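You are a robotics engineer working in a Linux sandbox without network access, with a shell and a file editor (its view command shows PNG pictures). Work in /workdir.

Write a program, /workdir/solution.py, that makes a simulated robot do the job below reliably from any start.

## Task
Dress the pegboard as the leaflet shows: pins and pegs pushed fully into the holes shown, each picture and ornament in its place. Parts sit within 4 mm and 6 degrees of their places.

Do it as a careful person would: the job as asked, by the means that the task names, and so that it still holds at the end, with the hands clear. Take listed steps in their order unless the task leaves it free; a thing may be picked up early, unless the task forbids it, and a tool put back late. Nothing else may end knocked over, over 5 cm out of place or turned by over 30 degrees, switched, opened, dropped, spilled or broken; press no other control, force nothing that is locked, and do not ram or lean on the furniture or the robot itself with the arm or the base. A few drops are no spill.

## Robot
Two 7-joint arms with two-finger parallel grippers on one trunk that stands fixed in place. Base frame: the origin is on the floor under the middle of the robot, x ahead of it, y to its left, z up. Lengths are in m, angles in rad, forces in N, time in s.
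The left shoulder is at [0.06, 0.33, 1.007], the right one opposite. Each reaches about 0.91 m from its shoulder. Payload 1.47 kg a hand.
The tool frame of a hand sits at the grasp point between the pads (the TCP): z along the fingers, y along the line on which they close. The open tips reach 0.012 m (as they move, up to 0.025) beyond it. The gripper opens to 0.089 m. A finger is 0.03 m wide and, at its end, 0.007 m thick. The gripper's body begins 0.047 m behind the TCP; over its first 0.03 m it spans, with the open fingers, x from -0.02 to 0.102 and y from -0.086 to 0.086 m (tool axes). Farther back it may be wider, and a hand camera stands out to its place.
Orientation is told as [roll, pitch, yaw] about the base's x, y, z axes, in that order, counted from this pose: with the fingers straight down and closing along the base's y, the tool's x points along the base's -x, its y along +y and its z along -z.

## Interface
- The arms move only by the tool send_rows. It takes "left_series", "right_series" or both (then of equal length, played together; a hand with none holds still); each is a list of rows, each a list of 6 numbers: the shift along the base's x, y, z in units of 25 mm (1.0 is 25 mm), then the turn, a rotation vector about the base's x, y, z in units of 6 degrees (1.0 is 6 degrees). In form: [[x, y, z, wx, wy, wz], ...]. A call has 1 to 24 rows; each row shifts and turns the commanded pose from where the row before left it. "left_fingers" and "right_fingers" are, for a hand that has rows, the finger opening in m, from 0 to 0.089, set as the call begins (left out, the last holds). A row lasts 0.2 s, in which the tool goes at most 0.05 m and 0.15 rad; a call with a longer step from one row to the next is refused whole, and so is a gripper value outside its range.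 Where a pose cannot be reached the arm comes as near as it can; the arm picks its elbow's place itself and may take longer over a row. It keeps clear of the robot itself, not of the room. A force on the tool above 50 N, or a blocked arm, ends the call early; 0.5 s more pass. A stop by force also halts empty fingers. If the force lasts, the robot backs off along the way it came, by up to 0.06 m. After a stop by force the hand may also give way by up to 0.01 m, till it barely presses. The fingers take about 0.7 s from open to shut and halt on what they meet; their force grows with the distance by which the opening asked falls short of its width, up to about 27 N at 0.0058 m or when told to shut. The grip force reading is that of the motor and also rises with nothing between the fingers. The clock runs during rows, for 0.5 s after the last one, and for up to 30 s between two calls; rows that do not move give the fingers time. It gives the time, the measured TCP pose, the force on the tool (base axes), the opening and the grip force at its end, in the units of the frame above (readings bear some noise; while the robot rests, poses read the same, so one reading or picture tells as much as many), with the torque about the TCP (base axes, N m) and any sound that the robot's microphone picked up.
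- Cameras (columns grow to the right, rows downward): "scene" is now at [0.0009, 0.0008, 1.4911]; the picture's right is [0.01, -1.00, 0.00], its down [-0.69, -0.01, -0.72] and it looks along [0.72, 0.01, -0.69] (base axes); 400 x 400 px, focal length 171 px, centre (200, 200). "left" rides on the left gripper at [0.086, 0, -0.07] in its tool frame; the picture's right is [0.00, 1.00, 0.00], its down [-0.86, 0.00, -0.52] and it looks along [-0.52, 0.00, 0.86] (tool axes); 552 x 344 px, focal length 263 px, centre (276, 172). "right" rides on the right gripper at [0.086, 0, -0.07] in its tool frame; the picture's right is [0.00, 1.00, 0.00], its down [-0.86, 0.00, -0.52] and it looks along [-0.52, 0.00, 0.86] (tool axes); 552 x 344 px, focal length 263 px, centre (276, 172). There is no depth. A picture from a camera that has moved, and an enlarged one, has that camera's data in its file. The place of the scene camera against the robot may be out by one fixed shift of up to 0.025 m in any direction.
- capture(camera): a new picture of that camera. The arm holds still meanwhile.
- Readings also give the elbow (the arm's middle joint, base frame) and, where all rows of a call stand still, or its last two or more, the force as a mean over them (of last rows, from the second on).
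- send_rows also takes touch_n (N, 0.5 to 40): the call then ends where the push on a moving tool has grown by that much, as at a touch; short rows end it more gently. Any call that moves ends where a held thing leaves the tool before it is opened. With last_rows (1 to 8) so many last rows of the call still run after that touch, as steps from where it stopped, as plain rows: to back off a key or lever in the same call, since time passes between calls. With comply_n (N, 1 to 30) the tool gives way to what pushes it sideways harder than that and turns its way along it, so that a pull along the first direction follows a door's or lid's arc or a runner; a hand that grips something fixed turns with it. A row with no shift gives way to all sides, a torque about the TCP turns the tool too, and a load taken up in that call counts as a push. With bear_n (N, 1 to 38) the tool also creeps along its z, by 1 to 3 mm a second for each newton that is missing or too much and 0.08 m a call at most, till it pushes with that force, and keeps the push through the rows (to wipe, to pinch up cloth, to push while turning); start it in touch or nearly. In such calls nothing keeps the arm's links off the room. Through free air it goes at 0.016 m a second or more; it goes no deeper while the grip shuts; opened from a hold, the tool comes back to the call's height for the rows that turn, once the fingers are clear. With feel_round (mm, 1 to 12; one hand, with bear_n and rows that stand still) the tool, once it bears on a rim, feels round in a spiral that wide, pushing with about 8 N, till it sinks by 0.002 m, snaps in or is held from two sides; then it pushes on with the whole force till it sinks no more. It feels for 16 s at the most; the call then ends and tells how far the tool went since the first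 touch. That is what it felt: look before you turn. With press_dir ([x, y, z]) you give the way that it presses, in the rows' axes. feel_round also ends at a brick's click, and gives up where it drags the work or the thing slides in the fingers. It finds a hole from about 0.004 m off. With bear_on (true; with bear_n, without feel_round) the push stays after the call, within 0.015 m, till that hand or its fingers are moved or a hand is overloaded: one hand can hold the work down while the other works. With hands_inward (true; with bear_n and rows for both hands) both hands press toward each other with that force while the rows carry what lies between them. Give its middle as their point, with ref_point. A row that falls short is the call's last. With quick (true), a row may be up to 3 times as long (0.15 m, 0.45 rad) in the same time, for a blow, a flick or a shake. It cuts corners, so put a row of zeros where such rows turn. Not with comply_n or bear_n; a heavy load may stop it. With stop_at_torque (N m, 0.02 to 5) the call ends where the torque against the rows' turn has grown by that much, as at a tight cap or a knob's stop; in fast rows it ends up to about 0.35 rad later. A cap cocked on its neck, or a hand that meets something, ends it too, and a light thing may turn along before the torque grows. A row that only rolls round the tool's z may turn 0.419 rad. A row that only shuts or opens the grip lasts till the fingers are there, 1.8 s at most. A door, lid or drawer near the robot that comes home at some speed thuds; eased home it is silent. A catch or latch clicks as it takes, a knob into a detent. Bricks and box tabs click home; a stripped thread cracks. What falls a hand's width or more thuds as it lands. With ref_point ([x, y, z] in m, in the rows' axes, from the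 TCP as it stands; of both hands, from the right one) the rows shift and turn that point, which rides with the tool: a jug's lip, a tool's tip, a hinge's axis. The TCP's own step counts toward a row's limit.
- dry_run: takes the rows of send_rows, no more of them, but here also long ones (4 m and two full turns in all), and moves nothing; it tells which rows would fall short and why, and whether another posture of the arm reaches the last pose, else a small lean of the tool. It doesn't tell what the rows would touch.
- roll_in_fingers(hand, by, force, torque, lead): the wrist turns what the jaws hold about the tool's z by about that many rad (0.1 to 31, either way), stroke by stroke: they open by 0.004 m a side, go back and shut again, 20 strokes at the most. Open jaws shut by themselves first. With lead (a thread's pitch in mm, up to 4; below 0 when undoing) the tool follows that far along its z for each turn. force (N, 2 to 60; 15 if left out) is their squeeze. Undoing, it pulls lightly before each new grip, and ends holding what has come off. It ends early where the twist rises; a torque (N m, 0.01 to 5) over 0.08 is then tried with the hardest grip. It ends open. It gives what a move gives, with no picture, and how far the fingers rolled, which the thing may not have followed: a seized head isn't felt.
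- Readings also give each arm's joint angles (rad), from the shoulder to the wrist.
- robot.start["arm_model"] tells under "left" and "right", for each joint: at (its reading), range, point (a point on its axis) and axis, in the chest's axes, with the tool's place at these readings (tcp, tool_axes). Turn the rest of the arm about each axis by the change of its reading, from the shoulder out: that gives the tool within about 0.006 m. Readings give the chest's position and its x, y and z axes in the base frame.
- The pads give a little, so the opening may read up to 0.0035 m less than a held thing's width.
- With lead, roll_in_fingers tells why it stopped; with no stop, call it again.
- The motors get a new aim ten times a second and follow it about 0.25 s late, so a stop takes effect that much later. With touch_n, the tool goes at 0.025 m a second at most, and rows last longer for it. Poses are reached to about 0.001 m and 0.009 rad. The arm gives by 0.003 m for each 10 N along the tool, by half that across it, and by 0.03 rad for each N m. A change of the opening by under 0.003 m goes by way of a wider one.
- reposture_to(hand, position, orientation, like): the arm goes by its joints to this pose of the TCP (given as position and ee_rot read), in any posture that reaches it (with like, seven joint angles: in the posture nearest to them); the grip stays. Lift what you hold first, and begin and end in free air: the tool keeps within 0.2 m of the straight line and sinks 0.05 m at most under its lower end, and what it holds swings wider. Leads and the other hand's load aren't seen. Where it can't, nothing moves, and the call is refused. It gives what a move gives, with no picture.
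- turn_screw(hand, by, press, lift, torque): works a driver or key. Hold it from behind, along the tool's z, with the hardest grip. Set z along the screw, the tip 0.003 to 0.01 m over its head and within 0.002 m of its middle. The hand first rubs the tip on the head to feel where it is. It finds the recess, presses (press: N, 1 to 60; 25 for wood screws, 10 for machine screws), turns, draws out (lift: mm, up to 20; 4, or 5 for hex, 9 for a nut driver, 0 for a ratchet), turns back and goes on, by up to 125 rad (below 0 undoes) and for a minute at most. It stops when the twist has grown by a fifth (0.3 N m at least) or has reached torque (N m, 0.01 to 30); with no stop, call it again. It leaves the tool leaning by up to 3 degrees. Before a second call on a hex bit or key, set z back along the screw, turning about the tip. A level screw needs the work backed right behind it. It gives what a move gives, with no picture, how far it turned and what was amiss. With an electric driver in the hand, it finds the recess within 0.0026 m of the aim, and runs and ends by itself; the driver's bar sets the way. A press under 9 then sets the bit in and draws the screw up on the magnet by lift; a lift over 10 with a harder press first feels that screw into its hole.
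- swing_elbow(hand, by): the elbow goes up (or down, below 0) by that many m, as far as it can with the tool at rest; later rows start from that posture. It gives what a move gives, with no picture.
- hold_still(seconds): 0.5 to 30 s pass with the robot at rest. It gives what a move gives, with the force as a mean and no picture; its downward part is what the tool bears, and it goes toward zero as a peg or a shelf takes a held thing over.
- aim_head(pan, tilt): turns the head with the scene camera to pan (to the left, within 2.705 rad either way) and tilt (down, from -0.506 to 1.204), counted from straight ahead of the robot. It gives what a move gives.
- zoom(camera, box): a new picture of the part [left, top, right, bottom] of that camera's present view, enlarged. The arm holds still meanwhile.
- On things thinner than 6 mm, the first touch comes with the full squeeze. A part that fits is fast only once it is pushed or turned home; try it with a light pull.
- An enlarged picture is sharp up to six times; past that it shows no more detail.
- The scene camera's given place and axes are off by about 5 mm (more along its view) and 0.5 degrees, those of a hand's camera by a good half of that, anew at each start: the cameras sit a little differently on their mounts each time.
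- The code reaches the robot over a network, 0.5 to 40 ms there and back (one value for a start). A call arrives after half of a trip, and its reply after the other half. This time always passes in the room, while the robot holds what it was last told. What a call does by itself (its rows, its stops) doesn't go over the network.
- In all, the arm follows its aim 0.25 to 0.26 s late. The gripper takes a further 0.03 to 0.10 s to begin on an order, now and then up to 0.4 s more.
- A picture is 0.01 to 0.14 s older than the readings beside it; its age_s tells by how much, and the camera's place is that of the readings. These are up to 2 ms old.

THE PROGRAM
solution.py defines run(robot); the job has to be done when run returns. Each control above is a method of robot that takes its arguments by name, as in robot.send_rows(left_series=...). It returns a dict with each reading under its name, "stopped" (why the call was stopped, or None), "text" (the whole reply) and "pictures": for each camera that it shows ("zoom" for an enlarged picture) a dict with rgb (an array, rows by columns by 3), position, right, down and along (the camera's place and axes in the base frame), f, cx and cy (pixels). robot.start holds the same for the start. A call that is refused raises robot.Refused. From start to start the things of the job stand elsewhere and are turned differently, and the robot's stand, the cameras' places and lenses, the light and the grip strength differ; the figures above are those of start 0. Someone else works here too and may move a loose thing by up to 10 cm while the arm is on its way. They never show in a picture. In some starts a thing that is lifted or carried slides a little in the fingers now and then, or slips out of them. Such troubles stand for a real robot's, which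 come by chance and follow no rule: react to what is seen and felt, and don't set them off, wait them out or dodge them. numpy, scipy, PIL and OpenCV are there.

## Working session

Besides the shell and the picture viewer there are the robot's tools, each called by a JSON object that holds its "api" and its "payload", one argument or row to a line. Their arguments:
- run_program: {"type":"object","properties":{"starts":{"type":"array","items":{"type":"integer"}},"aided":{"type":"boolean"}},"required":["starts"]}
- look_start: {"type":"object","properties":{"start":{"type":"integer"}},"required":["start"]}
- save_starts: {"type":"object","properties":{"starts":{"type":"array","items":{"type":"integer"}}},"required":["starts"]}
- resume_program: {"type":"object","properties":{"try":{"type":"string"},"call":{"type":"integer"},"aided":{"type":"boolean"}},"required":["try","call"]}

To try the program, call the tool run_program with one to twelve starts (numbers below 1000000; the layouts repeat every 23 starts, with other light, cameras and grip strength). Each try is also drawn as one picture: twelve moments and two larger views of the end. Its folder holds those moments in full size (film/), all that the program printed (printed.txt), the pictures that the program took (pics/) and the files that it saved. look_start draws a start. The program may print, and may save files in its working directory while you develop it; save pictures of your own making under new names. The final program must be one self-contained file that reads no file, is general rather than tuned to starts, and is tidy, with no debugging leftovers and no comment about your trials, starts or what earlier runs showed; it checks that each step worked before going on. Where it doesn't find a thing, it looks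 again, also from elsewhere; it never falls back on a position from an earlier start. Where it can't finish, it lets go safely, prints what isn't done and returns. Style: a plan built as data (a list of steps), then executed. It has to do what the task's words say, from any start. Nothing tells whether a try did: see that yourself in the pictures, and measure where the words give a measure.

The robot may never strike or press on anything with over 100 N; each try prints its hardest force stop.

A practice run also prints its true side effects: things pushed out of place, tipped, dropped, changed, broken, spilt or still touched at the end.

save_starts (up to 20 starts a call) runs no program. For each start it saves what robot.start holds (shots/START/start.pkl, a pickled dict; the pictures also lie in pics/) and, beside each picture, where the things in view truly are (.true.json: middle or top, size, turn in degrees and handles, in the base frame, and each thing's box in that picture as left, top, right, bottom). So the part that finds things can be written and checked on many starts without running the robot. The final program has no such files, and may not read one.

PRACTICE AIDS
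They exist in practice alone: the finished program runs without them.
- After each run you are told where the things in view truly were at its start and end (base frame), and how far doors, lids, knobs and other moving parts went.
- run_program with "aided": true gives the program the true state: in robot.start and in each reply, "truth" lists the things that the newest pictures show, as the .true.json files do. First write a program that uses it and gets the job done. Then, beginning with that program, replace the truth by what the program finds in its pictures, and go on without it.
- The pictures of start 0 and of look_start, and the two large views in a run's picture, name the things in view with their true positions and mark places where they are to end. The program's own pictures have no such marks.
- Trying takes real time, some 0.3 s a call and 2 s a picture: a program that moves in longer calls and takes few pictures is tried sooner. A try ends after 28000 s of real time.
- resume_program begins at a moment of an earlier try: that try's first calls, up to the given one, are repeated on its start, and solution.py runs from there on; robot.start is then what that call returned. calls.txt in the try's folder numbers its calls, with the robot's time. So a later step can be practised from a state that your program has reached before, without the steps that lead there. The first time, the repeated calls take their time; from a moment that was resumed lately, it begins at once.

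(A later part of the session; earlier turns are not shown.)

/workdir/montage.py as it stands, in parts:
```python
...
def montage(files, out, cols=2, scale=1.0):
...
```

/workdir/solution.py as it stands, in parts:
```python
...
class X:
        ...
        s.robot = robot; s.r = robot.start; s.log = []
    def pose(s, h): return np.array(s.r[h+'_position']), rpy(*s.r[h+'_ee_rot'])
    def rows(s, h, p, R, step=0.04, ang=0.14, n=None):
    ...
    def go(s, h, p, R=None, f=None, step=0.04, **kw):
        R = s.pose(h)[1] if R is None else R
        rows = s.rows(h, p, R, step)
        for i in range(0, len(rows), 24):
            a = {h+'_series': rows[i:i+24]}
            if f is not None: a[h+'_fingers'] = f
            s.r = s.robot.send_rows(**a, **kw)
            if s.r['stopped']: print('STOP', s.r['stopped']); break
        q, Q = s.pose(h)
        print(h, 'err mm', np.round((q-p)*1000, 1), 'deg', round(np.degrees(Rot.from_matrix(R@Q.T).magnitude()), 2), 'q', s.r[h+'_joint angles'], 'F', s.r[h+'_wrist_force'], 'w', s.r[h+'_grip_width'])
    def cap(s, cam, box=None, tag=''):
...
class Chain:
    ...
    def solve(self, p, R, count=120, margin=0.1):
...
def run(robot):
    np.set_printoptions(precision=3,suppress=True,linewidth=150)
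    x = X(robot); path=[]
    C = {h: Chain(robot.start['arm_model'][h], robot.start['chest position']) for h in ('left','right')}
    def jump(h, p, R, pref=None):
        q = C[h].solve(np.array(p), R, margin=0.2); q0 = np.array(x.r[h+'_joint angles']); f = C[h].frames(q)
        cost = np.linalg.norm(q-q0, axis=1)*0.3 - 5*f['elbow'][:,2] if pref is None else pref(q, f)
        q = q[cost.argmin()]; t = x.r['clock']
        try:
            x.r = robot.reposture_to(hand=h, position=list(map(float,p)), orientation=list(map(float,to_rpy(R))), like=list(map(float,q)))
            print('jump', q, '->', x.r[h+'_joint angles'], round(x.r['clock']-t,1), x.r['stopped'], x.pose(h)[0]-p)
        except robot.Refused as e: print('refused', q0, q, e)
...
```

View /workdir/v/a.png

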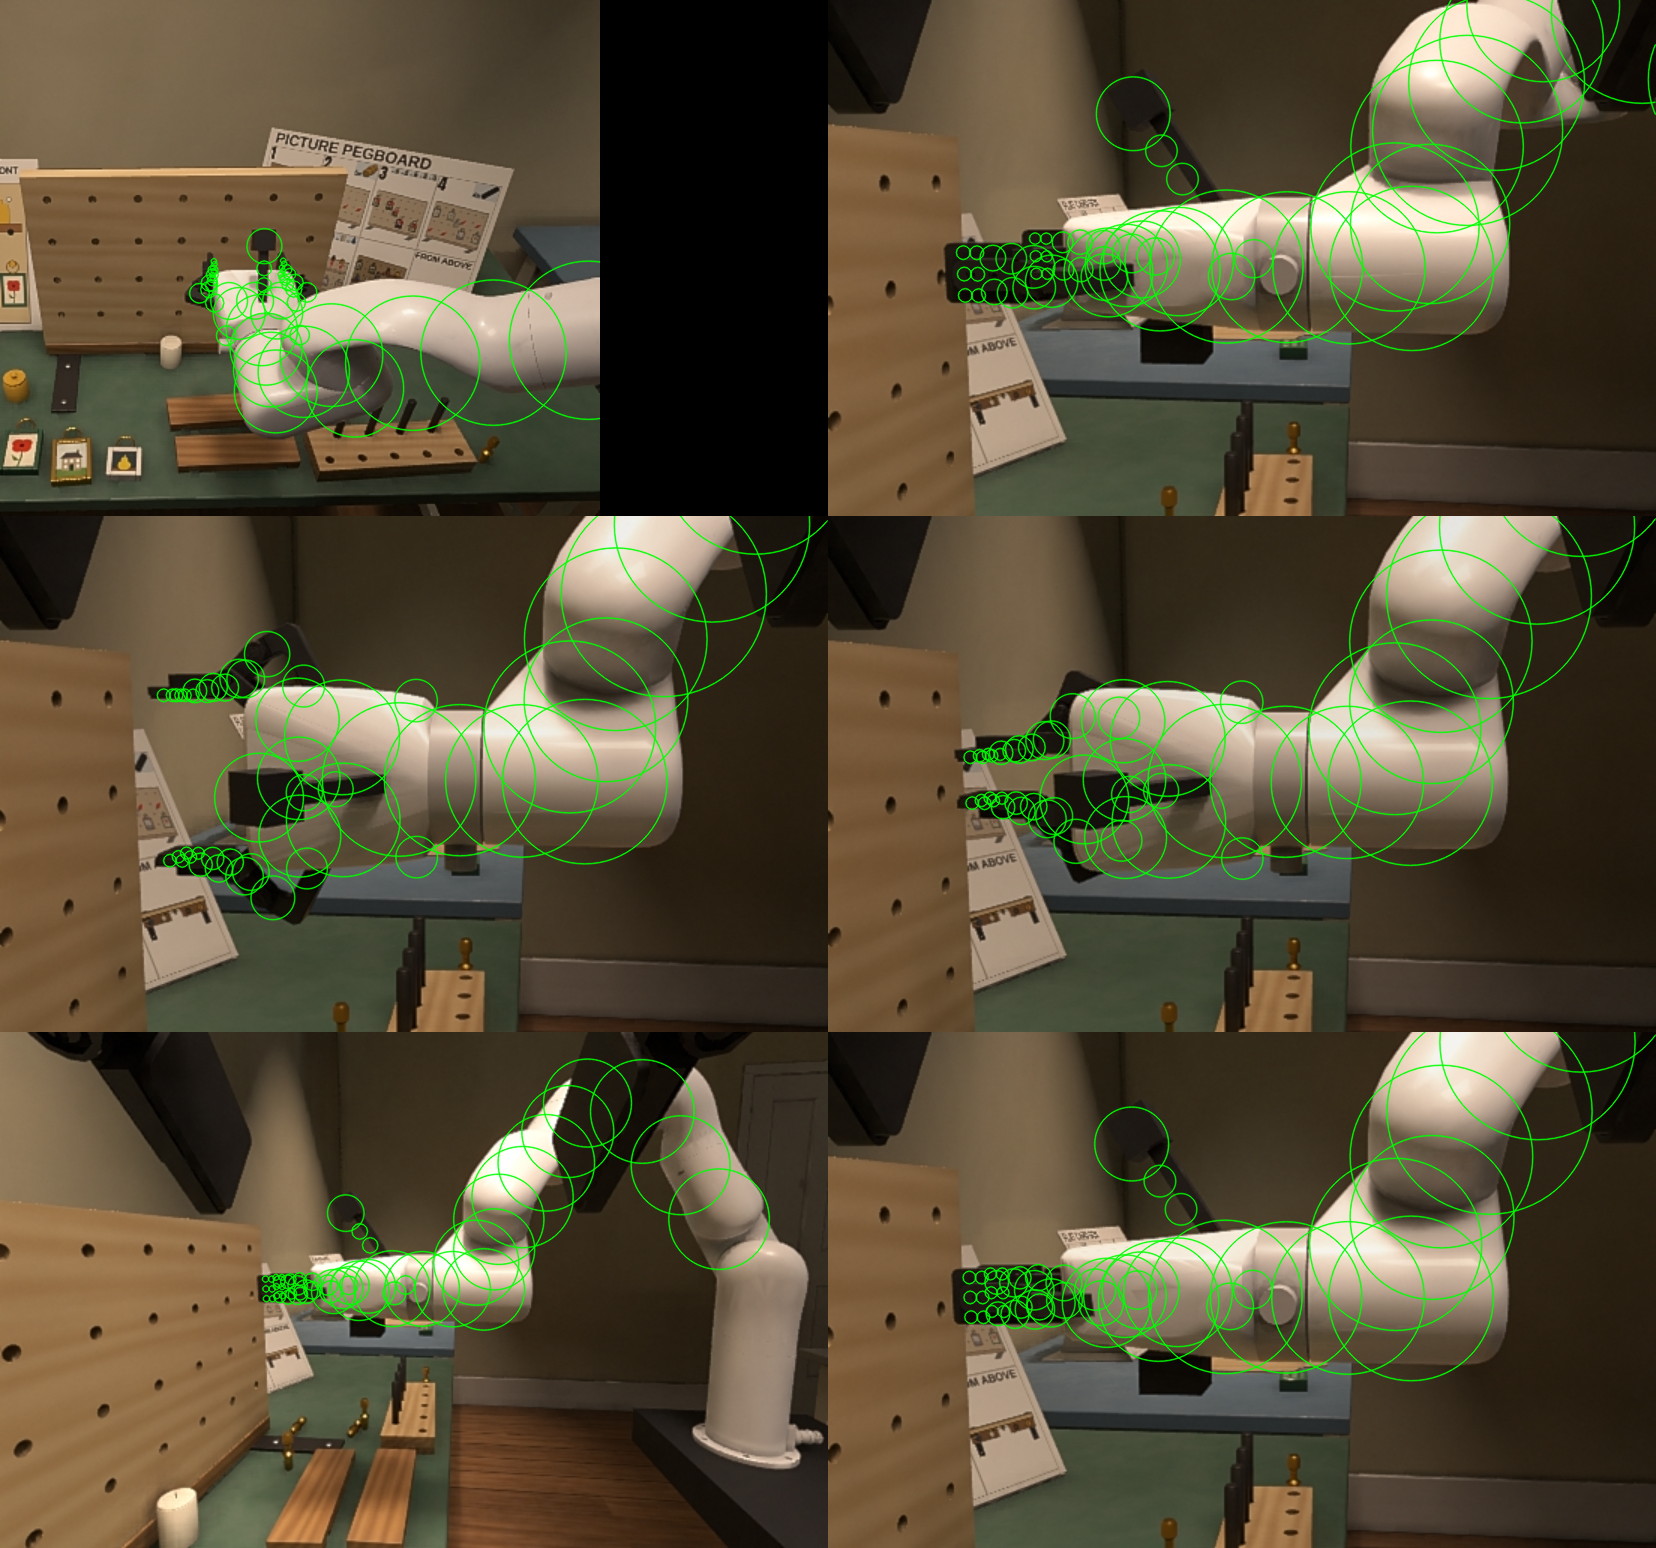

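```bash
cd /workdir; cat > src/a_head.py <<'EOF'
"""Dress the pegboard as the leaflet shows.

The hands calibrate their cameras on the board's holes and survey the table. Then the steps of PLAN are
done in the leaflet's order: each part is measured from close by, picked up, measured again in the fingers,
fitted by feel and checked by sight.
"""
import itertools
from collections import namedtuple
from dataclasses import dataclass, field

import cv2
import numpy as np
from scipy.ndimage import map_coordinates
from scipy.optimize import least_squares
from scipy.spatial.transform import Rotation

# ---------------------------------------------------------------------------------------------- the plan
# Board frame: the origin is the middle hole of the top row; x goes into the board, y to the left, z up.

Step = namedtuple("Step", "action kind y z")
COLUMN, ROW = 0.065, 0.070


def hole(column, row):
    return (3 - column) * COLUMN, -row * ROW


PLAN = [
    Step("push in", "pin", *hole(6, 2)),
    Step("push in", "pin", *hole(4, 2)),
    Step("push in", "pin", *hole(3, 1)),
    Step("push in", "pin", *hole(2, 0)),
    Step("push in", "pin", *hole(0, 0)),
    Step("hang", "poppy", *hole(6, 2)),
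    Step("hang", "boat", *hole(4, 2)),
    Step("hang", "pear", *hole(3, 1)),
    Step("hang", "house", *hole(2, 0)),
    Step("hang", "fern", *hole(0, 0)),
    Step("push in", "peg", *hole(6, 1)),
    Step("push in", "peg", *hole(4, 1)),
    Step("push in", "peg", *hole(2, 3)),
    Step("push in", "peg", *hole(0, 3)),
    Step("lay on", "shelf", *hole(1, 3)),
    Step("lay on", "shelf", *hole(5, 1)),
    Step("stand", "vase", 0.175, -3 * ROW + 0.018),
    Step("stand", "candle", 0.085, -3 * ROW + 0.018),
    Step("stand", "cactus", -0.085, -ROW + 0.018),
    Step("stand", "jar", -0.175, -ROW + 0.018),
]

HOLES = np.array([(0.0, *hole(column, row)) for row in range(4) for column in range(7)])
HOLE_RADIUS, HOLE_DEPTH = 0.0062, 0.022
TABLE_BELOW_TOP_ROW = 0.310
HANDS = ("left", "right")
X, Y, Z = np.eye(3)


class Setback(Exception):
    """A step did not go as planned and has to be begun again."""


# ---------------------------------------------------------------------------------------------- geometry

def unit(v):
    return v / np.linalg.norm(v, axis=-1, keepdims=True)


def wrap(angle):
    return (angle + np.pi) % (2 * np.pi) - np.pi


def turn(vector):
    return Rotation.from_rotvec(vector).as_matrix()


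def turn_of(matrix):
    return Rotation.from_matrix(matrix).as_rotvec()


def about(axis, angle):
    """Rotation matrices about the axis 0, 1 or 2, for one angle or an array of them."""
    angle = np.asarray(angle, float)
    i, j = (axis + 1) % 3, (axis + 2) % 3
    m = np.zeros(angle.shape + (3, 3))
    m[..., axis, axis] = 1
    m[..., i, i] = m[..., j, j] = np.cos(angle)
    m[..., j, i] = np.sin(angle)
    m[..., i, j] = -m[..., j, i]
    return m


class Pose:
    """A rigid transform; `a @ b` chains two and `a(points)` maps points."""

    def __init__(self, p=(0, 0, 0), R=np.eye(3)):
        self.p, self.R = np.array(p, float), np.array(R, float)

    def __matmul__(self, other):
        return Pose(self(other.p), self.R @ other.R)

    def __call__(self, points):
        return np.asarray(points, float) @ self.R.T + self.p

    @property
    def inv(self):
        return Pose(-self.p @ self.R, self.R.T)

    def shifted(self, by):
        return Pose(self.p + by, self.R)

    def towards(self, other, share):
        return Pose(self.p + share * (other.p - self.p), turn(share * turn_of(other.R @ self.R.T)) @ self.R)

    def gap(self, other):
        """Distance and angle to another pose."""
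        return np.linalg.norm(other.p - self.p), np.linalg.norm(turn_of(other.R @ self.R.T))


def small_pose(six):
    return Pose(six[:3], turn(six[3:6]))


FINGERS_DOWN = np.diag([-1.0, 1.0, -1.0])


def from_angles(angles):
    return Rotation.from_euler("xyz", angles).as_matrix() @ FINGERS_DOWN


def to_angles(R):
    m = R @ FINGERS_DOWN
    yaw = np.arctan2(m[1, 0], m[0, 0])
    m = about(2, -yaw) @ m
    return [float(np.arctan2(-m[1, 2], m[1, 1])), float(np.arctan2(-m[2, 0], m[0, 0])), float(yaw)]


EOF
cat > src/b_kin.py <<'EOF'
# ---------------------------------------------------------------------------------------------- the arms' shape

CAMERA_MOUNT = Pose((0.086, 0, -0.07), np.array([[0, 1, 0], [-0.8566, 0, -0.516], [-0.516, 0, 0.8566]]).T)
WIDE_OPEN = 0.089


def tip_depth(opening):
    """How far the fingertips reach beyond the TCP; they move on an arc."""
    return np.sqrt(0.055 ** 2 - (opening / 2 - 0.009) ** 2) - 0.0299


def hand_balls(opening):
    """Balls (x, y, z, radius) that cover a hand in its tool frame; the first PAD_BALLS are the pads."""
    tip, half = tip_depth(opening), opening / 2
    knuckle = np.arcsin((half - 0.009) / 0.055) + 0.4
    pads = [(x, half + 0.0035, tip - z, 0.0037) for x in (-0.0115, 0, 0.0115) for z in (0.0035, 0.011)]
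    pads += [(x, half + 0.006, tip - 0.021, 0.0065) for x in (-0.009, 0.009)]
    pads += [(x, half + 0.008, tip - 0.032, 0.008) for x in (-0.008, 0.008)]
    links = [(0.006, half + 0.012, tip - 0.046, 0.011), (-0.006, half + 0.012, tip - 0.046, 0.011),
             (0, half + 0.027, tip - 0.061, 0.013),
             (0, 0.035 + 0.044 * np.sin(knuckle), 0.044 * np.cos(knuckle) - 0.091, 0.012),
             (0, 0.034, -0.068, 0.025), (0, 0.024, -0.094, 0.034), (0, 0.045, -0.137, 0.013)]
    body = [(0, 0, -0.068, 0.025), (0, 0, -0.125, 0.044), (0, 0, -0.16, 0.043), (0, 0, -0.195, 0.043),
            (0, 0, -0.232, 0.048), (0.088, 0, -0.072, 0.022), (0.066, 0, -0.088, 0.009), (0.05, 0, -0.1, 0.009)]
    mirrored = [(x, side * y, z, r) for x, y, z, r in pads + links for side in (1, -1)]
    return np.array(mirrored + body)


PAD_BALLS = 20


class Chain:
    """Forward and closed-form inverse kinematics of one arm."""

    def __init__(self, model, chest):
        points, axes = np.vstack([model["point"], model["tcp"]]), unit(np.array(model["axis"]))
        for j, reading in enumerate(model["at"]):
            back = turn(-reading * axes[j])
            points[j + 1:] = (points[j + 1:] - points[j]) @ back.T + points[j]
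            axes[j:] = axes[j:] @ back.T
        self.sign, self.shoulder = np.sign(axes[0, 2]), points[0] + chest
        self.upper, self.fore, self.hand = [(points[b] - points[a]) * (1, 0, 1) for a, b in ((0, 3), (3, 5), (5, 7))]
        self.low, self.high = np.array(model["range"]).T

    def frames(self, q):
        """Elbow, wrist, TCP, forearm axes and tool axes for an array of postures."""
        s = self.sign
        upper = about(2, s * q[:, 0]) @ about(1, q[:, 1]) @ about(2, s * q[:, 2])
        fore = upper @ about(1, q[:, 3])
        cuff = fore @ about(2, s * q[:, 4])
        hand = cuff @ about(1, q[:, 5])
        elbow = self.shoulder + upper @ self.upper
        wrist = elbow + fore @ self.fore
        return elbow, wrist, wrist + hand @ self.hand, cuff, hand @ about(2, s * q[:, 6] + np.pi)

    def pose(self, q):
        _, _, tcp, _, axes = self.frames(q[None])
        return Pose(tcp[0], axes[0])

    def link_balls(self, q):
        """Centres (postures x balls x 3) and radii of balls that cover the arm's links."""
        elbow, wrist, tcp, cuff, axes = self.frames(q)
        side, along = cuff[:, :, 1], cuff[:, :, 2]
        centres = [wrist + 0.025 * side, wrist - 0.025 * side, (wrist + tcp - 0.22 * axes[:, :, 2]) / 2]
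        centres += [wrist - d * along for d in (0.07, 0.14, 0.21, 0.28)]
        centres += [self.shoulder + share * (elbow - self.shoulder) for share in (1, 0.6)]
        return np.stack(centres, 1), np.array([0.052, 0.052, 0.05, 0.075, 0.075, 0.065, 0.065, 0.08, 0.075])

    def postures(self, pose, count=72, margin=0.2):
        """Joint angles that reach a pose, sampled along the last joint."""
        s, q7 = self.sign, np.linspace(self.low[6] + margin, self.high[6] - margin, count)
        hand = pose.R @ about(2, -s * q7 - np.pi)
        reach = pose.p - hand @ self.hand - self.shoulder
        a, b = np.linalg.norm(self.upper), np.linalg.norm(self.fore)
        bend = ((reach ** 2).sum(1) - a * a - b * b) / (2 * a * b)
        q4 = np.arccos(bend.clip(-1, 1)) + np.arcsin(self.upper[0] / a) - np.arcsin(self.fore[0] / b)
        in_fore, in_hand = about(1, -q4) @ self.upper + self.fore, np.einsum("nij,ni->nj", hand, reach)
        lean = in_fore[:, 2] / np.hypot(in_hand[:, 0], in_hand[:, 2])
        valid, found = (bend < 0.96) & (abs(lean) < 1), []
        for side in (1, -1):
            q6 = np.arctan2(-in_hand[:, 0], in_hand[:, 2]) + side * np.arccos(lean.clip(-1, 1))
            cuff = hand @ about(1, -q6)
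            in_cuff = np.einsum("nij,ni->nj", cuff, reach)
            q5 = np.arctan2(in_fore[:, 1], in_fore[:, 0]) - np.arctan2(in_cuff[:, 1], in_cuff[:, 0])
            m = cuff @ about(2, -q5) @ about(1, -q4)
            q1, q3 = np.arctan2(m[:, 1, 2], m[:, 0, 2]), np.arctan2(m[:, 2, 1], -m[:, 2, 0])
            for flip in (0, np.pi):
                q2 = np.arccos(m[:, 2, 2].clip(-1, 1)) * np.cos(flip)
                angles = [wrap(s * q1 + flip), q2, wrap(s * q3 + flip), q4, wrap(s * q5), wrap(q6 - 0.7) + 0.7, q7]
                found.append(np.stack(angles, 1)[valid])
        q = np.concatenate(found)
        return q[self.slack(q) >= margin - 1e-6]

    def slack(self, q):
        return np.minimum(q - self.low, self.high - q).min(-1)

    def follow(self, q, poses):
        """The postures that least joint motion gives along a list of poses, or None if it fails."""
        trail = []
        for pose in poses:
            for _ in range(12):
                _, _, tcp, _, axes = self.frames(np.vstack([q, q + 1e-5 * np.eye(7)]))
                error = np.r_[pose.p - tcp[0], 0.3 * turn_of(pose.R @ axes[0].T)]
                if np.linalg.norm(error) < 5e-4:
                    break
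                spin = axes[1:] @ axes[0].T
                jacobian = np.c_[tcp[1:] - tcp[0], 0.3 * spin[:, (2, 0, 1), (1, 2, 0)]].T / 1e-5
                q = q + jacobian.T @ np.linalg.solve(jacobian @ jacobian.T + 1e-4 * np.eye(6), error)
            else:
                return None
            if self.slack(q) < 0.08:
                return None
            trail.append(q)
        return np.array(trail)


class Room:
    """Boxes and cylinders to keep clear of: (pose, half sizes, whether round about its z)."""

    def __init__(self, solids):
        self.centres = np.array([pose.p for pose, _, _ in solids])
        self.axes = np.array([pose.R for pose, _, _ in solids])
        self.halves = np.array([half for _, half, _ in solids])
        self.round = np.array([is_round for _, _, is_round in solids])

    def distance(self, points):
        """Signed distance from each point to the nearest solid."""
        flat = points.reshape(-1, 3)
        low, high = flat.min(0) - 0.13, flat.max(0) + 0.13
        nearest = np.full(len(flat), 0.13)
        for centre, axes, half, is_round in zip(self.centres, self.axes, self.halves, self.round):
            extent = abs(axes) @ half
            if (centre + extent < low).any() or (centre - extent > high).any():
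                continue
            x, y, z = abs((flat - centre) @ axes).T
            x, y = (np.hypot(x, y) - half[0], -1.0) if is_round else (x - half[0], y - half[1])
            z = z - half[2]
            outside = np.sqrt(np.maximum(x, 0) ** 2 + np.maximum(y, 0) ** 2 + np.maximum(z, 0) ** 2)
            nearest = np.minimum(nearest, outside + np.minimum(np.maximum(np.maximum(x, y), z), 0))
        return nearest.reshape(points.shape[:-1])

    def clearance(self, poses, balls):
        """Clearance of each ball at each of the poses that carry them."""
        axes, places = np.array([pose.R for pose in poses]), np.array([pose.p for pose in poses])
        return self.distance(np.einsum("nij,bj->nbi", axes, balls[:, :3]) + places[:, None]) - balls[:, 3]


EOF
cat > src/c_view.py <<'EOF'
# ---------------------------------------------------------------------------------------------- pictures

class View:
    """A picture with its camera's place, which a calibration corrects."""

    def __init__(self, camera, picture, corrections):
        self.camera, self.corrections = camera, corrections
        self.rgb = np.ascontiguousarray(picture["rgb"])
        axes = np.array([picture["right"], picture["down"], picture["along"]], float).T
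        self.stated = Pose(picture["position"], Rotation.from_matrix(axes).as_matrix())
        self.f, self.centre = picture["f"], np.array([picture["cx"], picture["cy"]]) - 0.5
        self.size = np.array(self.rgb.shape[1::-1])

    @property
    def pose(self):
        return self.stated @ self.corrections[self.camera]

    def project(self, points, pose=None):
        local = (pose or self.pose).inv(points)
        return self.centre + self.f * local[..., :2] / np.maximum(local[..., 2:], 1e-3)

    def inside(self, pixels, border=2):
        return ((pixels >= border) & (pixels <= self.size - 1 - border)).all(-1)

    def scale(self, point):
        """Pixels per metre at a point."""
        return self.f / max(self.pose.inv(point)[2], 1e-3)


def sample(image, pixels):
    """Bilinear values of a one-channel image at an array of (column, row) places; 0 outside."""
    return map_coordinates(image, [pixels[..., 1], pixels[..., 0]], order=1, cval=0.0)


# ---------------------------------------------------------------------------------------------- the board

def board_pose(x, y, z, yaw):
    return Pose((x, y, z), about(2, yaw))


def search_board(view, spans, step):
    """The board pose, among a grid of x, y, z and yaw spans, whose holes fall on the most dark spots."""
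    radius = HOLE_RADIUS * view.scale(np.mean(spans[:3], axis=1))
    light = np.log(view.rgb[..., 0].astype(np.float32) + 10)
    size = int(5 * radius) | 1
    closed = cv2.morphologyEx(cv2.GaussianBlur(light, (0, 0), 0.3 * radius), cv2.MORPH_CLOSE, np.ones((size, size)))
    spots = cv2.GaussianBlur(light, (0, 0), 2.0 * radius) - cv2.GaussianBlur(light, (0, 0), 0.7 * radius)
    spots = np.clip(spots, -0.1, 0.1) * (closed - light > -0.1)
    xs, ys, zs = [np.arange(low, high + 1e-9, pitch) for (low, high), pitch in zip(spans, (3 * step, step, step))]
    places = np.stack(np.meshgrid(xs, ys, zs), -1).reshape(-1, 3)
    best = (-np.inf, None)
    for yaw in np.arange(spans[3][0], spans[3][1] + 1e-9, 0.04):
        total = np.zeros(len(places))
        for offset in HOLES @ about(2, yaw).T:
            column, row = np.rint(view.project(places + offset)).astype(int).T
            total += spots[row.clip(0, view.size[1] - 1), column.clip(0, view.size[0] - 1)]
        best = max(best, (total.max(), (*places[total.argmax()], yaw)), key=lambda pair: pair[0])
    return board_pose(*best[1]), best[0] / (0.1 * len(HOLES))


def measure_holes(view, board, play):
    """Indices and picture places of the holes that show a clean rim within `play` of where they should."""
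    light = view.rgb[..., :2].astype(np.float32).mean(2)
    angles = np.linspace(0, 2 * np.pi, 24, endpoint=False)
    rays = np.stack([0 * angles, np.cos(angles), np.sin(angles)], 1)
    radii = np.linspace(0.4, 1.7, 40) * HOLE_RADIUS
    offsets = np.linspace(-play, play, 15)
    shifts = np.stack(np.meshgrid([0], offsets, offsets), -1).reshape(-1, 3)
    indices, places = [], []
    for index, centre in enumerate(HOLES):
        if not view.inside(view.project(board(centre + (play + 2 * HOLE_RADIUS) * rays))).all():
            continue
        inner, outer = [sample(light, view.project(board(centre + shifts[:, None] + share * HOLE_RADIUS * rays)))
                        for share in (0.6, 1.5)]
        centre = centre + shifts[np.argmax(np.sort(outer, 1)[:, 3] - inner.mean(1))]
        for _ in range(2):
            profile = sample(light, view.project(board(centre + rays[:, None] * radii[:, None])))
            wood, dark = profile[:, -6:].mean(1), profile[:, 5:11].mean(1)
            share = ((wood[:, None] - profile) / np.maximum(wood - dark, 1)[:, None]).clip(0, 1)
            rim = radii[8] + (share[:, 8:].sum(1) - 0.5) * (radii[1] - radii[0])
            clean = (dark < 0.8 * wood) & (abs(wood / np.median(wood).clip(1) - 1) < 0.2)
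            if clean.sum() < 17:
                break
            terms = np.c_[rays[clean, 1:], np.ones(clean.sum())]
            fit = np.linalg.lstsq(terms, rim[clean], rcond=None)[0]
            centre = centre + (0, *fit[:2])
        else:
            if abs(fit[2] - HOLE_RADIUS) < 0.001 and np.std(terms @ fit - rim[clean]) < 0.0005:
                indices.append(index)
                places.append(view.project(board(centre)))
    return np.array(indices, int), np.reshape(places, (-1, 2))


def calibrate(sightings, board):
    """Board pose and camera corrections that fit all (view, hole indices, picture places) best."""
    cameras = sorted({view.camera for view, _, _ in sightings})
    spread = np.concatenate([[0.02] * 3 + [0.01] * 3 if camera == "scene" else [0.003] * 3 + [0.006] * 3
                             for camera in cameras])

    def unpack(x):
        return board_pose(*x[:4]), {camera: small_pose(x[4 + 6 * i:]) for i, camera in enumerate(cameras)}

    def misses(x):
        pose, corrections = unpack(x)
        errors = [(view.project(pose(HOLES[indices]), view.stated @ corrections[view.camera]) - places).ravel()
                  / (0.6 if view.camera == "scene" else 0.25) for view, indices, places in sightings]
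        return np.concatenate(errors + [x[4:] / spread])

    start = np.r_[board.p, turn_of(board.R)[2], 0 * spread]
    fit = least_squares(misses, start, loss="soft_l1", x_scale=0.001)
    return *unpack(fit.x), np.median(abs(fit.fun))


EOF
cat > src/d_arm.py <<'EOF'
# ---------------------------------------------------------------------------------------------- moving an arm

class Arm:
    """One arm: its readings, its planning and its moves."""

    def __init__(self, job, side):
        self.job, self.side = job, side
        start = job.robot.start
        self.chain = Chain(start["arm_model"][side], start["chest position"])
        self.outward = np.sign(self.chain.shoulder[1])
        self.load, self.grip = None, None

    def reading(self, name):
        return np.array(self.job.reply[f"{self.side}_{name}"], float)

    @property
    def pose(self):
        return Pose(self.reading("position"), from_angles(self.reading("ee_rot")))

    @property
    def q(self):
        return self.reading("joint angles")

    @property
    def opening(self):
        return float(self.reading("grip_width"))

    @property
    def other(self):
        return next(arm for arm in self.job.arms if arm is not self)

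    def balls(self):
        """The balls of the hand and of what it holds, in the tool frame."""
        balls = hand_balls(self.opening)
        if self.load:
            held = self.load.balls()
            balls = np.vstack([balls, np.c_[self.grip(held[:, :3]), held[:, 3]]])
        return balls

    def solids(self):
        """The whole arm as it stands, as obstacles for the other one."""
        centres, radii = self.chain.link_balls(self.q[None])
        pose = self.pose
        boxes = [(Pose(centre), np.full(3, 0.85 * radius), True) for centre, radius in zip(centres[0], radii)]
        return boxes + [(pose @ Pose((0, 0, -0.12)), np.array([0.045, 0.07, 0.145]), False),
                        (pose @ Pose((0.07, 0, -0.08)), np.array([0.035, 0.02, 0.03]), False)]

    # -- planning

    def link_clearance(self, q, room):
        centres, radii = self.chain.link_balls(q)
        return (room.distance(centres) - radii).min(1)

    def clearance(self, q, room, balls):
        """Least clearance of the links, the hand and its load, for each posture."""
        _, _, tcp, _, axes = self.chain.frames(q)
        centres = np.einsum("nij,bj->nbi", axes, balls[:, :3]) + tcp[:, None]
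        return np.minimum((room.distance(centres) - balls[:, 3]).min(1), self.link_clearance(q, room))

    def strain(self, q):
        """How awkward postures are: near a joint's end or full stretch, with the elbow low or inward."""
        elbow, wrist, _, _, _ = self.chain.frames(q)
        elbow, wrist = elbow - self.chain.shoulder, wrist - self.chain.shoulder
        return (4 * np.maximum(0.5 - self.chain.slack(q), 0) + 2 * np.maximum(1.1 - q[:, 3], 0)
                + 5 * np.maximum(0.15 - elbow[:, 2], 0) + 3 * np.maximum(0.25 - abs(q[:, 1]), 0)
                + 4 * np.maximum(self.outward * (0.6 * wrist[:, 1] - elbow[:, 1]), 0) + 3 * np.maximum(-q[:, 5], 0))

    def postures(self, pose, room, near=None):
        """Clear postures at a pose and their costs, the cheapest first."""
        q = self.chain.postures(pose)
        if len(q):
            q = q[self.link_clearance(q, room) > 0.012]
        if not len(q):
            return q, np.zeros(0)
        cost = self.strain(q) + 0.15 * np.linalg.norm(q - (self.q if near is None else near), axis=1)
        order = np.argsort(cost)
        return q[order], cost[order]

    def posture_for(self, poses, room, near=None):
        """A posture at the first pose from which straight moves reach the others, and its cost; or None."""
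        options, costs = self.postures(poses[0], room, near)
        course = [a.towards(b, share) for a, b in zip(poses, poses[1:]) for share in (0.5, 1.0)]
        for q, cost in list(zip(options, costs))[:24:4]:
            trail = self.chain.follow(q, course) if course else q[None]
            if trail is not None and self.link_clearance(trail, room).min() > 0.012:
                return q, max(cost, self.strain(trail).max())
        return None

    def route(self, goal, room):
        """Postures to go through so that moves by the joints reach a goal posture clear of everything."""
        start, balls = self.q, self.balls()
        ends = np.array([start, goal])
        end_gaps, end_places = self.clearance(ends, room, balls), self.chain.frames(ends)[2]

        def is_clear(a, b):
            q = np.linspace(a, b, int(abs(b - a).max() / 0.05) + 3)
            tcp = self.chain.frames(q)[2]
            away = np.linalg.norm(tcp[:, None] - end_places, axis=2)
            wanted = np.minimum((end_gaps - 0.003 + 0.15 * away).min(1), 0.03)
            return (self.clearance(q, room, balls) > wanted).all() and self.job.over_table(tcp, end_places)

        if is_clear(start, goal):
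            return [goal]
        random = np.random.default_rng(len(self.job.parts))
        for count, spread in [(1, 0.25), (1, 0.5), (2, 0.4), (2, 0.8), (3, 0.8)]:
            shares = (np.arange(count)[:, None] + random.uniform(0, 1, (120, count, 1))) / count
            vias = start + shares * (goal - start) + random.normal(0, spread, (120, count, 7))
            vias = vias.clip(self.chain.low + 0.25, self.chain.high - 0.25)
            routes = [[start, *via, goal] for via in vias if self.clearance(via, room, balls).min() > 0.03]
            for route in sorted(routes, key=lambda r: np.linalg.norm(np.diff(r, axis=0), axis=1).sum()):
                if all(is_clear(a, b) for a, b in zip(route, route[1:])):
                    return route[1:]
        return None

    # -- moves

    def send(self, rows, opening=None, **options):
        """Play rows given in metres and radians; return why they were stopped, if they were."""
        series = (np.array(rows, float) / ([0.025] * 3 + [np.radians(6)] * 3)).tolist()
        for first in range(0, len(series), 24):
            arguments = {f"{self.side}_series": series[first:first + 24], **options}
            if opening is not None:
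                arguments[f"{self.side}_fingers"] = float(np.clip(opening, 0, WIDE_OPEN))
            if self.job.call("send_rows", **arguments)["stopped"]:
                break
        return self.job.reply["stopped"]

    def rows_to(self, goal, stride):
        here = self.pose
        change = np.r_[goal.p - here.p, turn_of(goal.R @ here.R.T)]
        count = int(max(np.linalg.norm(change[:3]) / stride, np.linalg.norm(change[3:]) / 0.1)) + 1
        return [change / count] * count

    def move(self, goal, opening=None, stride=0.025, exact=False):
        """Go straight to a pose through free air."""
        for _ in range(3):
            if self.send(self.rows_to(goal, stride) + [np.zeros(6)] * 2, opening):
                raise Setback(f"the {self.side} arm was stopped: {self.job.reply['stopped']}")
            distance, angle = self.pose.gap(goal)
            if distance < (0.0004 if exact else 0.003) and angle < (0.005 if exact else 0.02):
                return
        if distance > 0.003 or angle > 0.03:
            raise Setback(f"the {self.side} arm falls short of a pose")

    def fingers(self, opening):
        self.send([np.zeros(6)] * 5, opening)
        return self.opening

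    def swing(self, goal, depth=0):
        """Go to a posture by the joints, in smaller legs if the robot refuses."""
        start, pose = self.q, self.chain.pose(goal)
        try:
            reply = self.job.call("reposture_to", hand=self.side, position=pose.p.tolist(),
                                  orientation=to_angles(pose.R), like=goal.tolist())
        except self.job.robot.Refused as refusal:
            if depth == 3:
                raise Setback(f"the {self.side} arm cannot change its posture: {refusal}") from None
            self.swing((start + goal) / 2, depth + 1)
            self.swing(goal, depth + 1)
            return
        if reply["stopped"]:
            raise Setback(f"the {self.side} arm was stopped: {reply['stopped']}")

    def travel(self, goal):
        """Go to a posture by a route that is clear of everything."""
        route = self.route(goal, self.job.room(self))
        if route is None:
            raise Setback(f"no clear way for the {self.side} arm")
        for posture in route:
            self.swing(posture)

    def go(self, pose):
        """Travel to a pose in the best posture; False if there is none."""
        room = self.job.room(self)
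        found = room.clearance([pose], self.balls()).min() > 0.01 and self.posture_for([pose], room)
        if found:
            self.travel(found[0])
        return bool(found)

    def park(self):
        """Get out of the way of the other arm and of the head camera."""
        place = self.chain.shoulder + (0.2, 0.2 * self.outward, 0.1)
        if np.linalg.norm(self.pose.p - place) > 0.02:
            room = self.job.room(self)
            poses = [Pose(place, about(2, yaw) @ FINGERS_DOWN) for yaw in np.arange(8) * np.pi / 4]
            options = [option for pose in poses if (option := self.posture_for([pose], room))]
            if not options:
                raise Setback(f"the {self.side} arm has no room to wait")
            self.travel(min(options, key=lambda option: option[1])[0])


def looking(eye, target, up):
    """The tool pose that puts a hand's camera at `eye`, aimed at `target`, with the camera side towards `up`."""
    along = unit(np.subtract(target, eye))
    right = unit(np.cross(along, up))
    return Pose(eye, np.c_[right, np.cross(along, right), along]) @ CAMERA_MOUNT.inv


EOF
cat > src/x_collect.py <<'EOF'
import pickle
class Job:
    def __init__(self, robot):
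        self.robot, self.reply = robot, robot.start
        self.arms = [Arm(self, side) for side in HANDS]
        self.corrections = {c: Pose() for c in (*HANDS, 'scene')}
        self.parts = []; self.board = None; self.log = []
    def call(self, name, **arguments):
        self.reply = getattr(self.robot, name)(**arguments)
        return self.reply
    def over_table(self, tcp, ends): return True
    def picture(self, camera, box=None, tag=''):
        r = self.robot.capture(camera=camera) if box is None else self.robot.zoom(camera=camera, box=[float(b) for b in box])
        pic = r['pictures'][camera if box is None else 'zoom']
        self.log.append(dict(cam=camera, tag=tag, pic=pic, read={k: v for k, v in self.reply.items() if k != 'pictures'}, truth=r.get('truth')))
        return View(camera, pic, self.corrections)
    def room(self, arm):
        b = self.board or board_pose(0.76, 0, 1.05, 0)
        s = [(b @ Pose((0.3, 0, -0.17)), np.array([0.3, 1.5, 0.21]), False), (b @ Pose((0, 0, -0.31)), np.array([0.36, 1.5, 0.1]), False)]
        return Room(s + arm.other.solids())
    def zoom(self, base, points, tag):
        px = base.project(points); lo, hi = px.min(0), px.max(0)
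        half = base.size / 2 * np.clip(((hi - lo) / base.size).max(), 1/6, 1)
        c = np.clip((lo + hi) / 2, half, base.size - half)
        return self.picture(base.camera, [*(c - half), *(c + half)], tag)

def run(robot):
    np.set_printoptions(precision=4, suppress=True, linewidth=170)
    j = Job(robot)
    try:
        for a in j.arms: a.park()
        j.call('aim_head', pan=0.0, tilt=0.65); j.call('hold_still', seconds=0.5)
        base = j.picture('scene', tag='base')
        v = j.zoom(base, np.array([[0.8, -0.4, 0.8], [0.8, 0.55, 1.1]]), 'search')
        b, score = search_board(v, [(0.72, 0.95), (-0.2, 0.35), (1.0, 1.1), (-0.08, 0.08)], 0.004)
        print(b.p, score); j.board = b
        j.zoom(base, b([[0, -0.24, -0.25], [0, 0.24, 0.04]]), 'board')
        for y in (-0.42, 0.02, 0.46):
            j.zoom(base, b([[-0.35, y - 0.25, -0.31], [-0.35, y + 0.25, -0.31], [0, y, -0.25]]), 'table')
        for a in j.arms:
            o = a.outward
            for eye, at, up in [((-0.32, 0.08*o, -0.06), (0, 0.02*o, -0.08), -Z), ((-0.24, 0.2*o, -0.06), (0, 0.0, -0.1), o*Y),
                                ((-0.24, 0.04*o, 0.03), (0, 0.08*o, -0.07), Z), ((-0.2, 0.12*o, -0.05), (0, 0.12*o, -0.1), -o*Y)]:
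                if a.go(looking(b(eye), b(at), up)):
                    j.call('hold_still', seconds=0.5); j.picture(a.side, tag='board')
                else: print('no', a.side, eye)
            for y in (0.12, 0.42):
                if a.go(looking(b((-0.27, y*o, 0.02)), b((-0.17, y*o, -0.31)), -X)):
                    j.call('hold_still', seconds=0.5); j.picture(a.side, tag='table')
                else: print('no', a.side, y)
            a.park()
    finally:
        pickle.dump(j.log, open('log.pkl', 'wb'))
EOF
cat src/a_head.py src/b_kin.py src/c_view.py src/d_arm.py > lib0.py
python3 - <<'EOF'
from lib0 import *
import pickle,time
np.set_printoptions(precision=4, suppress=True, linewidth=170)
cor={c:Pose() for c in ('left','right','scene')}
for s in range(1,12):
    r=pickle.load(open(f'runs/004_start{s}/out.pkl','rb')); v=View('scene',r[0]['pictures']['zoom'],cor); t=time.time()
    b,sc=search_board(v, [(0.72, 0.95), (-0.2, 0.35), (1.0, 1.1), (-0.08, 0.08)], 0.004); print(s,b.p,turn_of(b.R)[2].round(2),round(sc,2),round(time.time()-t,1),round(v.f))
L=pickle.load(open('runs/007_start2/log.pkl','rb')); b=board_pose(.806,-.069,1.047,0)
S=[(v,*measure_holes(v,b,0.005)) for v in [View('right',l['pic'],cor) for l in L if l['tag']=='board']]
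print([len(s[1]) for s in S]); b,c,e=calibrate(S,b); print(b.p,turn_of(b.R),c['right'].p,turn_of(c['right'].R),e)
EOF
cat lib0.py src/x_collect.py > solution.py
```

```text
1 [ 0.804 -0.06   1.064] 0.0 1.0 0.7 269
2 [ 0.792 -0.064  1.06 ] 0.0 1.0 0.6 314
3 [0.816 0.132 1.06 ] 0.0 0.99 0.8 240
4 [ 0.792 -0.064  1.056] 0.0 1.0 0.8 319
5 [0.78  0.128 1.068] 0.0 1.0 0.8 256
6 [ 0.816 -0.004  1.056] 0.0 1.0 0.8 251
7 [ 0.828 -0.072  1.072] 0.0 0.96 0.8 314
8 [ 0.78  -0.068  1.072] 0.0 0.99 1.0 243
9 [0.792 0.22  1.064] 0.0 1.0 0.7 312
10 [0.792 0.032 1.068] 0.0 0.98 0.7 285
11 [0.804 0.012 1.06 ] 0.0 1.0 0.7 244
[25, 25, 24, 24]
[ 0.8058 -0.0674  1.0535] [ 0.      0.     -0.0078] [ 0.0043  0.0054 -0.0003] [-0.0023 -0.0077  0.0006] 0.7089301341904388
```

{"api": "run_program", "payload": {
  "starts": [2,9],
  "aided": true
}}

```text
start 2: the program ran to its end; ended at 82 s after 51 calls; force stops 0; side effects: none; picture: runs/010_start2/film.png
truly, at the start (base frame, m): black shelf peg middle [0.592, -0.298, 0.794], turned -87.0 degrees; black shelf peg middle [0.595, -0.346, 0.794], turned -87.0 degrees; black shelf peg middle [0.597, -0.394, 0.794], turned -87.0 degrees; black shelf peg middle [0.6, -0.441, 0.794], turned -87.0 degrees; little oak shelf middle [0.579, -0.147, 0.749], turned -88.0 degrees; little oak shelf middle [0.662, -0.138, 0.749], turned -86.0 degrees; brass picture pin middle [0.727, -0.199, 0.766], turned -90.0 degrees; black-framed fern miniature middle [0.603, 0.26, 0.748], turned -95.0 degrees; brass picture pin middle [0.561, -0.513, 0.766], turned -174.0 degrees; gold-framed house miniature middle [0.581, 0.099, 0.748], turned -87.0 degrees; brass picture pin middle [0.663, -0.314, 0.748], turned -1.0 degrees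; white-framed pear miniature middle [0.576, 0.02, 0.748], turned -92.0 degrees; brass picture pin middle [0.761, -0.314, 0.748], turned -179.0 degrees; red-framed boat miniature middle [0.598, 0.359, 0.748], turned -108.0 degrees; brass picture pin middle [0.65, -0.328, 0.766], turned 112.0 degrees; green-framed poppy miniature middle [0.601, 0.175, 0.748], turned -90.0 degrees
truly, at the end (base frame, m): black shelf peg middle [0.592, -0.298, 0.794], turned -87.0 degrees; black shelf peg middle [0.595, -0.346, 0.794], turned -87.0 degrees; black shelf peg middle [0.597, -0.394, 0.794], turned -87.0 degrees; black shelf peg middle [0.6, -0.441, 0.794], turned -87.0 degrees; little oak shelf middle [0.579, -0.147, 0.749], turned -88.0 degrees; little oak shelf middle [0.662, -0.138, 0.749], turned -86.0 degrees; brass picture pin middle [0.727, -0.199, 0.766], turned -90.0 degrees; black-framed fern miniature middle [0.603, 0.26, 0.748], turned -95.0 degrees; brass picture pin middle [0.561, -0.513, 0.766], turned -174.0 degrees; gold-framed house miniature middle [0.581, 0.099, 0.748], turned -87.0 degrees; brass picture pin middle [0.663, -0.314, 0.748], turned -1.0 degrees; white-framed pear miniature middle [0.576, 0.02, 0.748], turned -92.0 degrees; brass picture pin middle [0.761, -0.314, 0.748], turned -179.0 degrees; red-framed boat miniature middle [0.598, 0.359, 0.748], turned -108.0 degrees; brass picture pin middle [0.65, -0.328, 0.766], turned 112.0 degrees; green-framed poppy miniature middle [0.601, 0.175, 0.748], turned -90.0 degrees
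[ 0.792 -0.068  1.064] 1.0000000149011612

start 9: the program ran to its end; ended at 79 s after 49 calls; force stops 0; side effects: none; picture: runs/010_start9/film.png
truly, at the start (base frame, m): black shelf peg middle [0.601, -0.036, 0.794], turned -95.0 degrees; black shelf peg middle [0.597, -0.084, 0.794], turned -95.0 degrees; black shelf peg middle [0.593, -0.132, 0.794], turned -95.0 degrees; black shelf peg middle [0.589, -0.179, 0.794], turned -95.0 degrees; little oak shelf middle [0.539, 0.145, 0.749], turned 89.0 degrees; little oak shelf middle [0.767, 0.173, 0.749], turned -86.0 degrees; brass picture pin middle [0.625, 0.079, 0.766], turned -139.0 degrees; black-framed fern miniature middle [0.593, 0.568, 0.748], turned -85.0 degrees; brass picture pin middle [0.598, 0.188, 0.766], turned -138.0 degrees; gold-framed house miniature middle [0.578, 0.381, 0.748], turned -85.0 degrees; brass picture pin middle [0.648, 0.14, 0.766], turned 61.0 degrees; white-framed pear miniature middle [0.607, 0.286, 0.748], turned -85.0 degrees; brass picture pin middle [0.6, -0.259, 0.766], turned -176.0 degrees; red-framed boat miniature middle [0.579, 0.694, 0.748], turned -81.0 degrees; brass picture pin middle [0.713, -0.14, 0.766], turned 5.0 degrees; green-framed poppy miniature middle [0.64, 0.481, 0.748], turned -85.0 degrees
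truly, at the end (base frame, m): black shelf peg middle [0.601, -0.036, 0.794], turned -95.0 degrees; black shelf peg middle [0.597, -0.084, 0.794], turned -95.0 degrees; black shelf peg middle [0.593, -0.132, 0.794], turned -95.0 degrees; black shelf peg middle [0.589, -0.179, 0.794], turned -95.0 degrees; little oak shelf middle [0.539, 0.145, 0.749], turned 89.0 degrees; little oak shelf middle [0.767, 0.173, 0.749], turned -86.0 degrees; black-framed fern miniature middle [0.593, 0.568, 0.748], turned -85.0 degrees; gold-framed house miniature middle [0.578, 0.381, 0.748], turned -85.0 degrees; white-framed pear miniature middle [0.607, 0.286, 0.748], turned -85.0 degrees; brass picture pin middle [0.6, -0.259, 0.766], turned -176.0 degrees; red-framed boat miniature middle [0.579, 0.694, 0.748], turned -81.0 degrees; green-framed poppy miniature middle [0.64, 0.481, 0.748], turned -85.0 degrees; little blue vase middle [0.712, 0.305, 0.77], turned 67.0 degrees; little cream candle middle [0.769, -0.236, 0.764], turned -50.0 degrees; little potted cactus middle [0.69, 0.624, 0.77], turned 95.0 degrees; little yellow urn middle [0.76, 0.749, 0.766], turned -154.0 degrees
[0.78  0.216 1.072] 1.0000000149011612
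no right 0.12
```

```bash
cd /workdir; cat runs/010_start2/calls.txt | tr '\n' ';'
```

```text
1 1.8 s reposture_to;2 3.2 s reposture_to;3 4.3 s aim_head;4 5.3 s hold_still;5 5.3 s capture;6 5.4 s zoom;7 6.2 s zoom;8 6.2 s zoom;9 6.2 s zoom;10 6.3 s zoom;11 9.2 s reposture_to;12 10.3 s hold_still;13 10.3 s capture;14 11.9 s reposture_to;15 13.0 s hold_still;16 13.0 s capture;17 19.3 s reposture_to;18 20.3 s hold_still;19 20.3 s capture;20 23.2 s reposture_to;21 27.1 s reposture_to;22 28.2 s hold_still;23 28.2 s capture;24 34.3 s reposture_to;25 35.3 s hold_still;26 35.4 s capture;27 38.2 s reposture_to;28 39.2 s hold_still;29 39.2 s capture;30 42.5 s reposture_to;31 44.9 s reposture_to;32 45.9 s hold_still;33 46.0 s capture;34 47.9 s reposture_to;35 48.9 s hold_still;36 49.0 s capture;37 55.1 s reposture_to;38 56.1 s hold_still;39 56.1 s capture;40 59.1 s reposture_to;41 63.0 s reposture_to;42 64.0 s hold_still;43 64.0 s capture;44 70.0 s reposture_to;45 71.0 s hold_still;46 71.1 s capture;47 75.5 s reposture_to;48 78.3 s reposture_to;49 79.3 s hold_still;50 79.3 s capture;51 82.0 s reposture_to;
```

```bash
cd /workdir; cat > t_cal.py <<'EOF'
from lib0 import *
import pickle,time,sys
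np.set_printoptions(precision=4, suppress=True, linewidth=170)
def load(path, verbose=True):
    L=pickle.load(open(path,'rb')); cor={c:Pose() for c in ('left','right','scene')}
    V=[(l['tag'],View(l['cam'],l['pic'],cor)) for l in L]
    v=[v for t,v in V if t=='search'][0]
    b,sc=search_board(v, [(0.72, 0.95), (-0.2, 0.35), (1.0, 1.1), (-0.08, 0.08)], 0.004)
    B=[v for t,v in V if t=='board']; S=[]
    bs,_=search_board(B[0],[(c-0.024,c+0.024) for c in b.p]+[(0,0)],0.002)
    S.append((B[0],*measure_holes(B[0],bs,0.006)))
    bh,sc=search_board(B[1],[(c-0.04,c+0.04) for c in b.p]+[(-0.04,0.04)],0.002)
    for v in B[1:]:
        bv,_=search_board(v,[(c-0.012,c+0.012) for c in bh.p]+[(0,0)],0.002)
        S.append((v,*measure_holes(v,bv,0.005)))
    b,c,e=calibrate(S,bh); cor.update(c)
    if verbose:
        print(path,[len(s[1]) for s in S],b.p,turn_of(b.R)[2].round(4),round(e,2))
        for k in c: print('  ',k,c[k].p,turn_of(c[k].R))
        print('   rms',[np.sqrt(np.mean((v.project(b(HOLES[i]))-p)**2)).round(2) for v,i,p in S if len(i)])
    return L,V,b
if __name__=='__main__':
    from montage import montage
    for s in (2,9):
        L,V,b=load(f'runs/010_start{s}/log.pkl')
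    montage([v.rgb[:,:,::-1] for t,v in V if t=='table'],'v/a.png',3)
EOF
python3 t_cal.py
```

```text
runs/010_start2/log.pkl [26, 28, 24, 20, 11, 28, 24, 22, 13] [ 0.8059 -0.0698  1.0449] -0.001 0.68
   left [-0.003  -0.0004  0.0032] [ 0.0028 -0.0007  0.0035]
   right [-0.0015 -0.0029  0.0011] [-0.0007 -0.      0.0008]
   scene [0.0032 0.008  0.0147] [0.0033 0.0023 0.0027]
   rms [np.float64(0.07), np.float64(0.3), np.float64(0.21), np.float64(0.32), np.float64(0.26), np.float64(0.3), np.float64(0.29), np.float64(0.43), np.float64(0.38)]
runs/010_start9/log.pkl [27, 28, 24, 23, 14, 28, 24, 21, 12] [0.8062 0.2296 1.0442] -0.0035 0.91
   left [ 0.0021  0.0004 -0.0005] [-0.0009 -0.0045 -0.0015]
   right [-0.0002 -0.0015  0.0005] [-0.0063  0.0031  0.0015]
   scene [-0.0089  0.006   0.0169] [-0.0026  0.0002  0.0073]
   rms [np.float64(0.08), np.float64(0.19), np.float64(0.51), np.float64(0.65), np.float64(0.37), np.float64(0.5), np.float64(0.38), np.float64(0.53), np.float64(0.4)]
```

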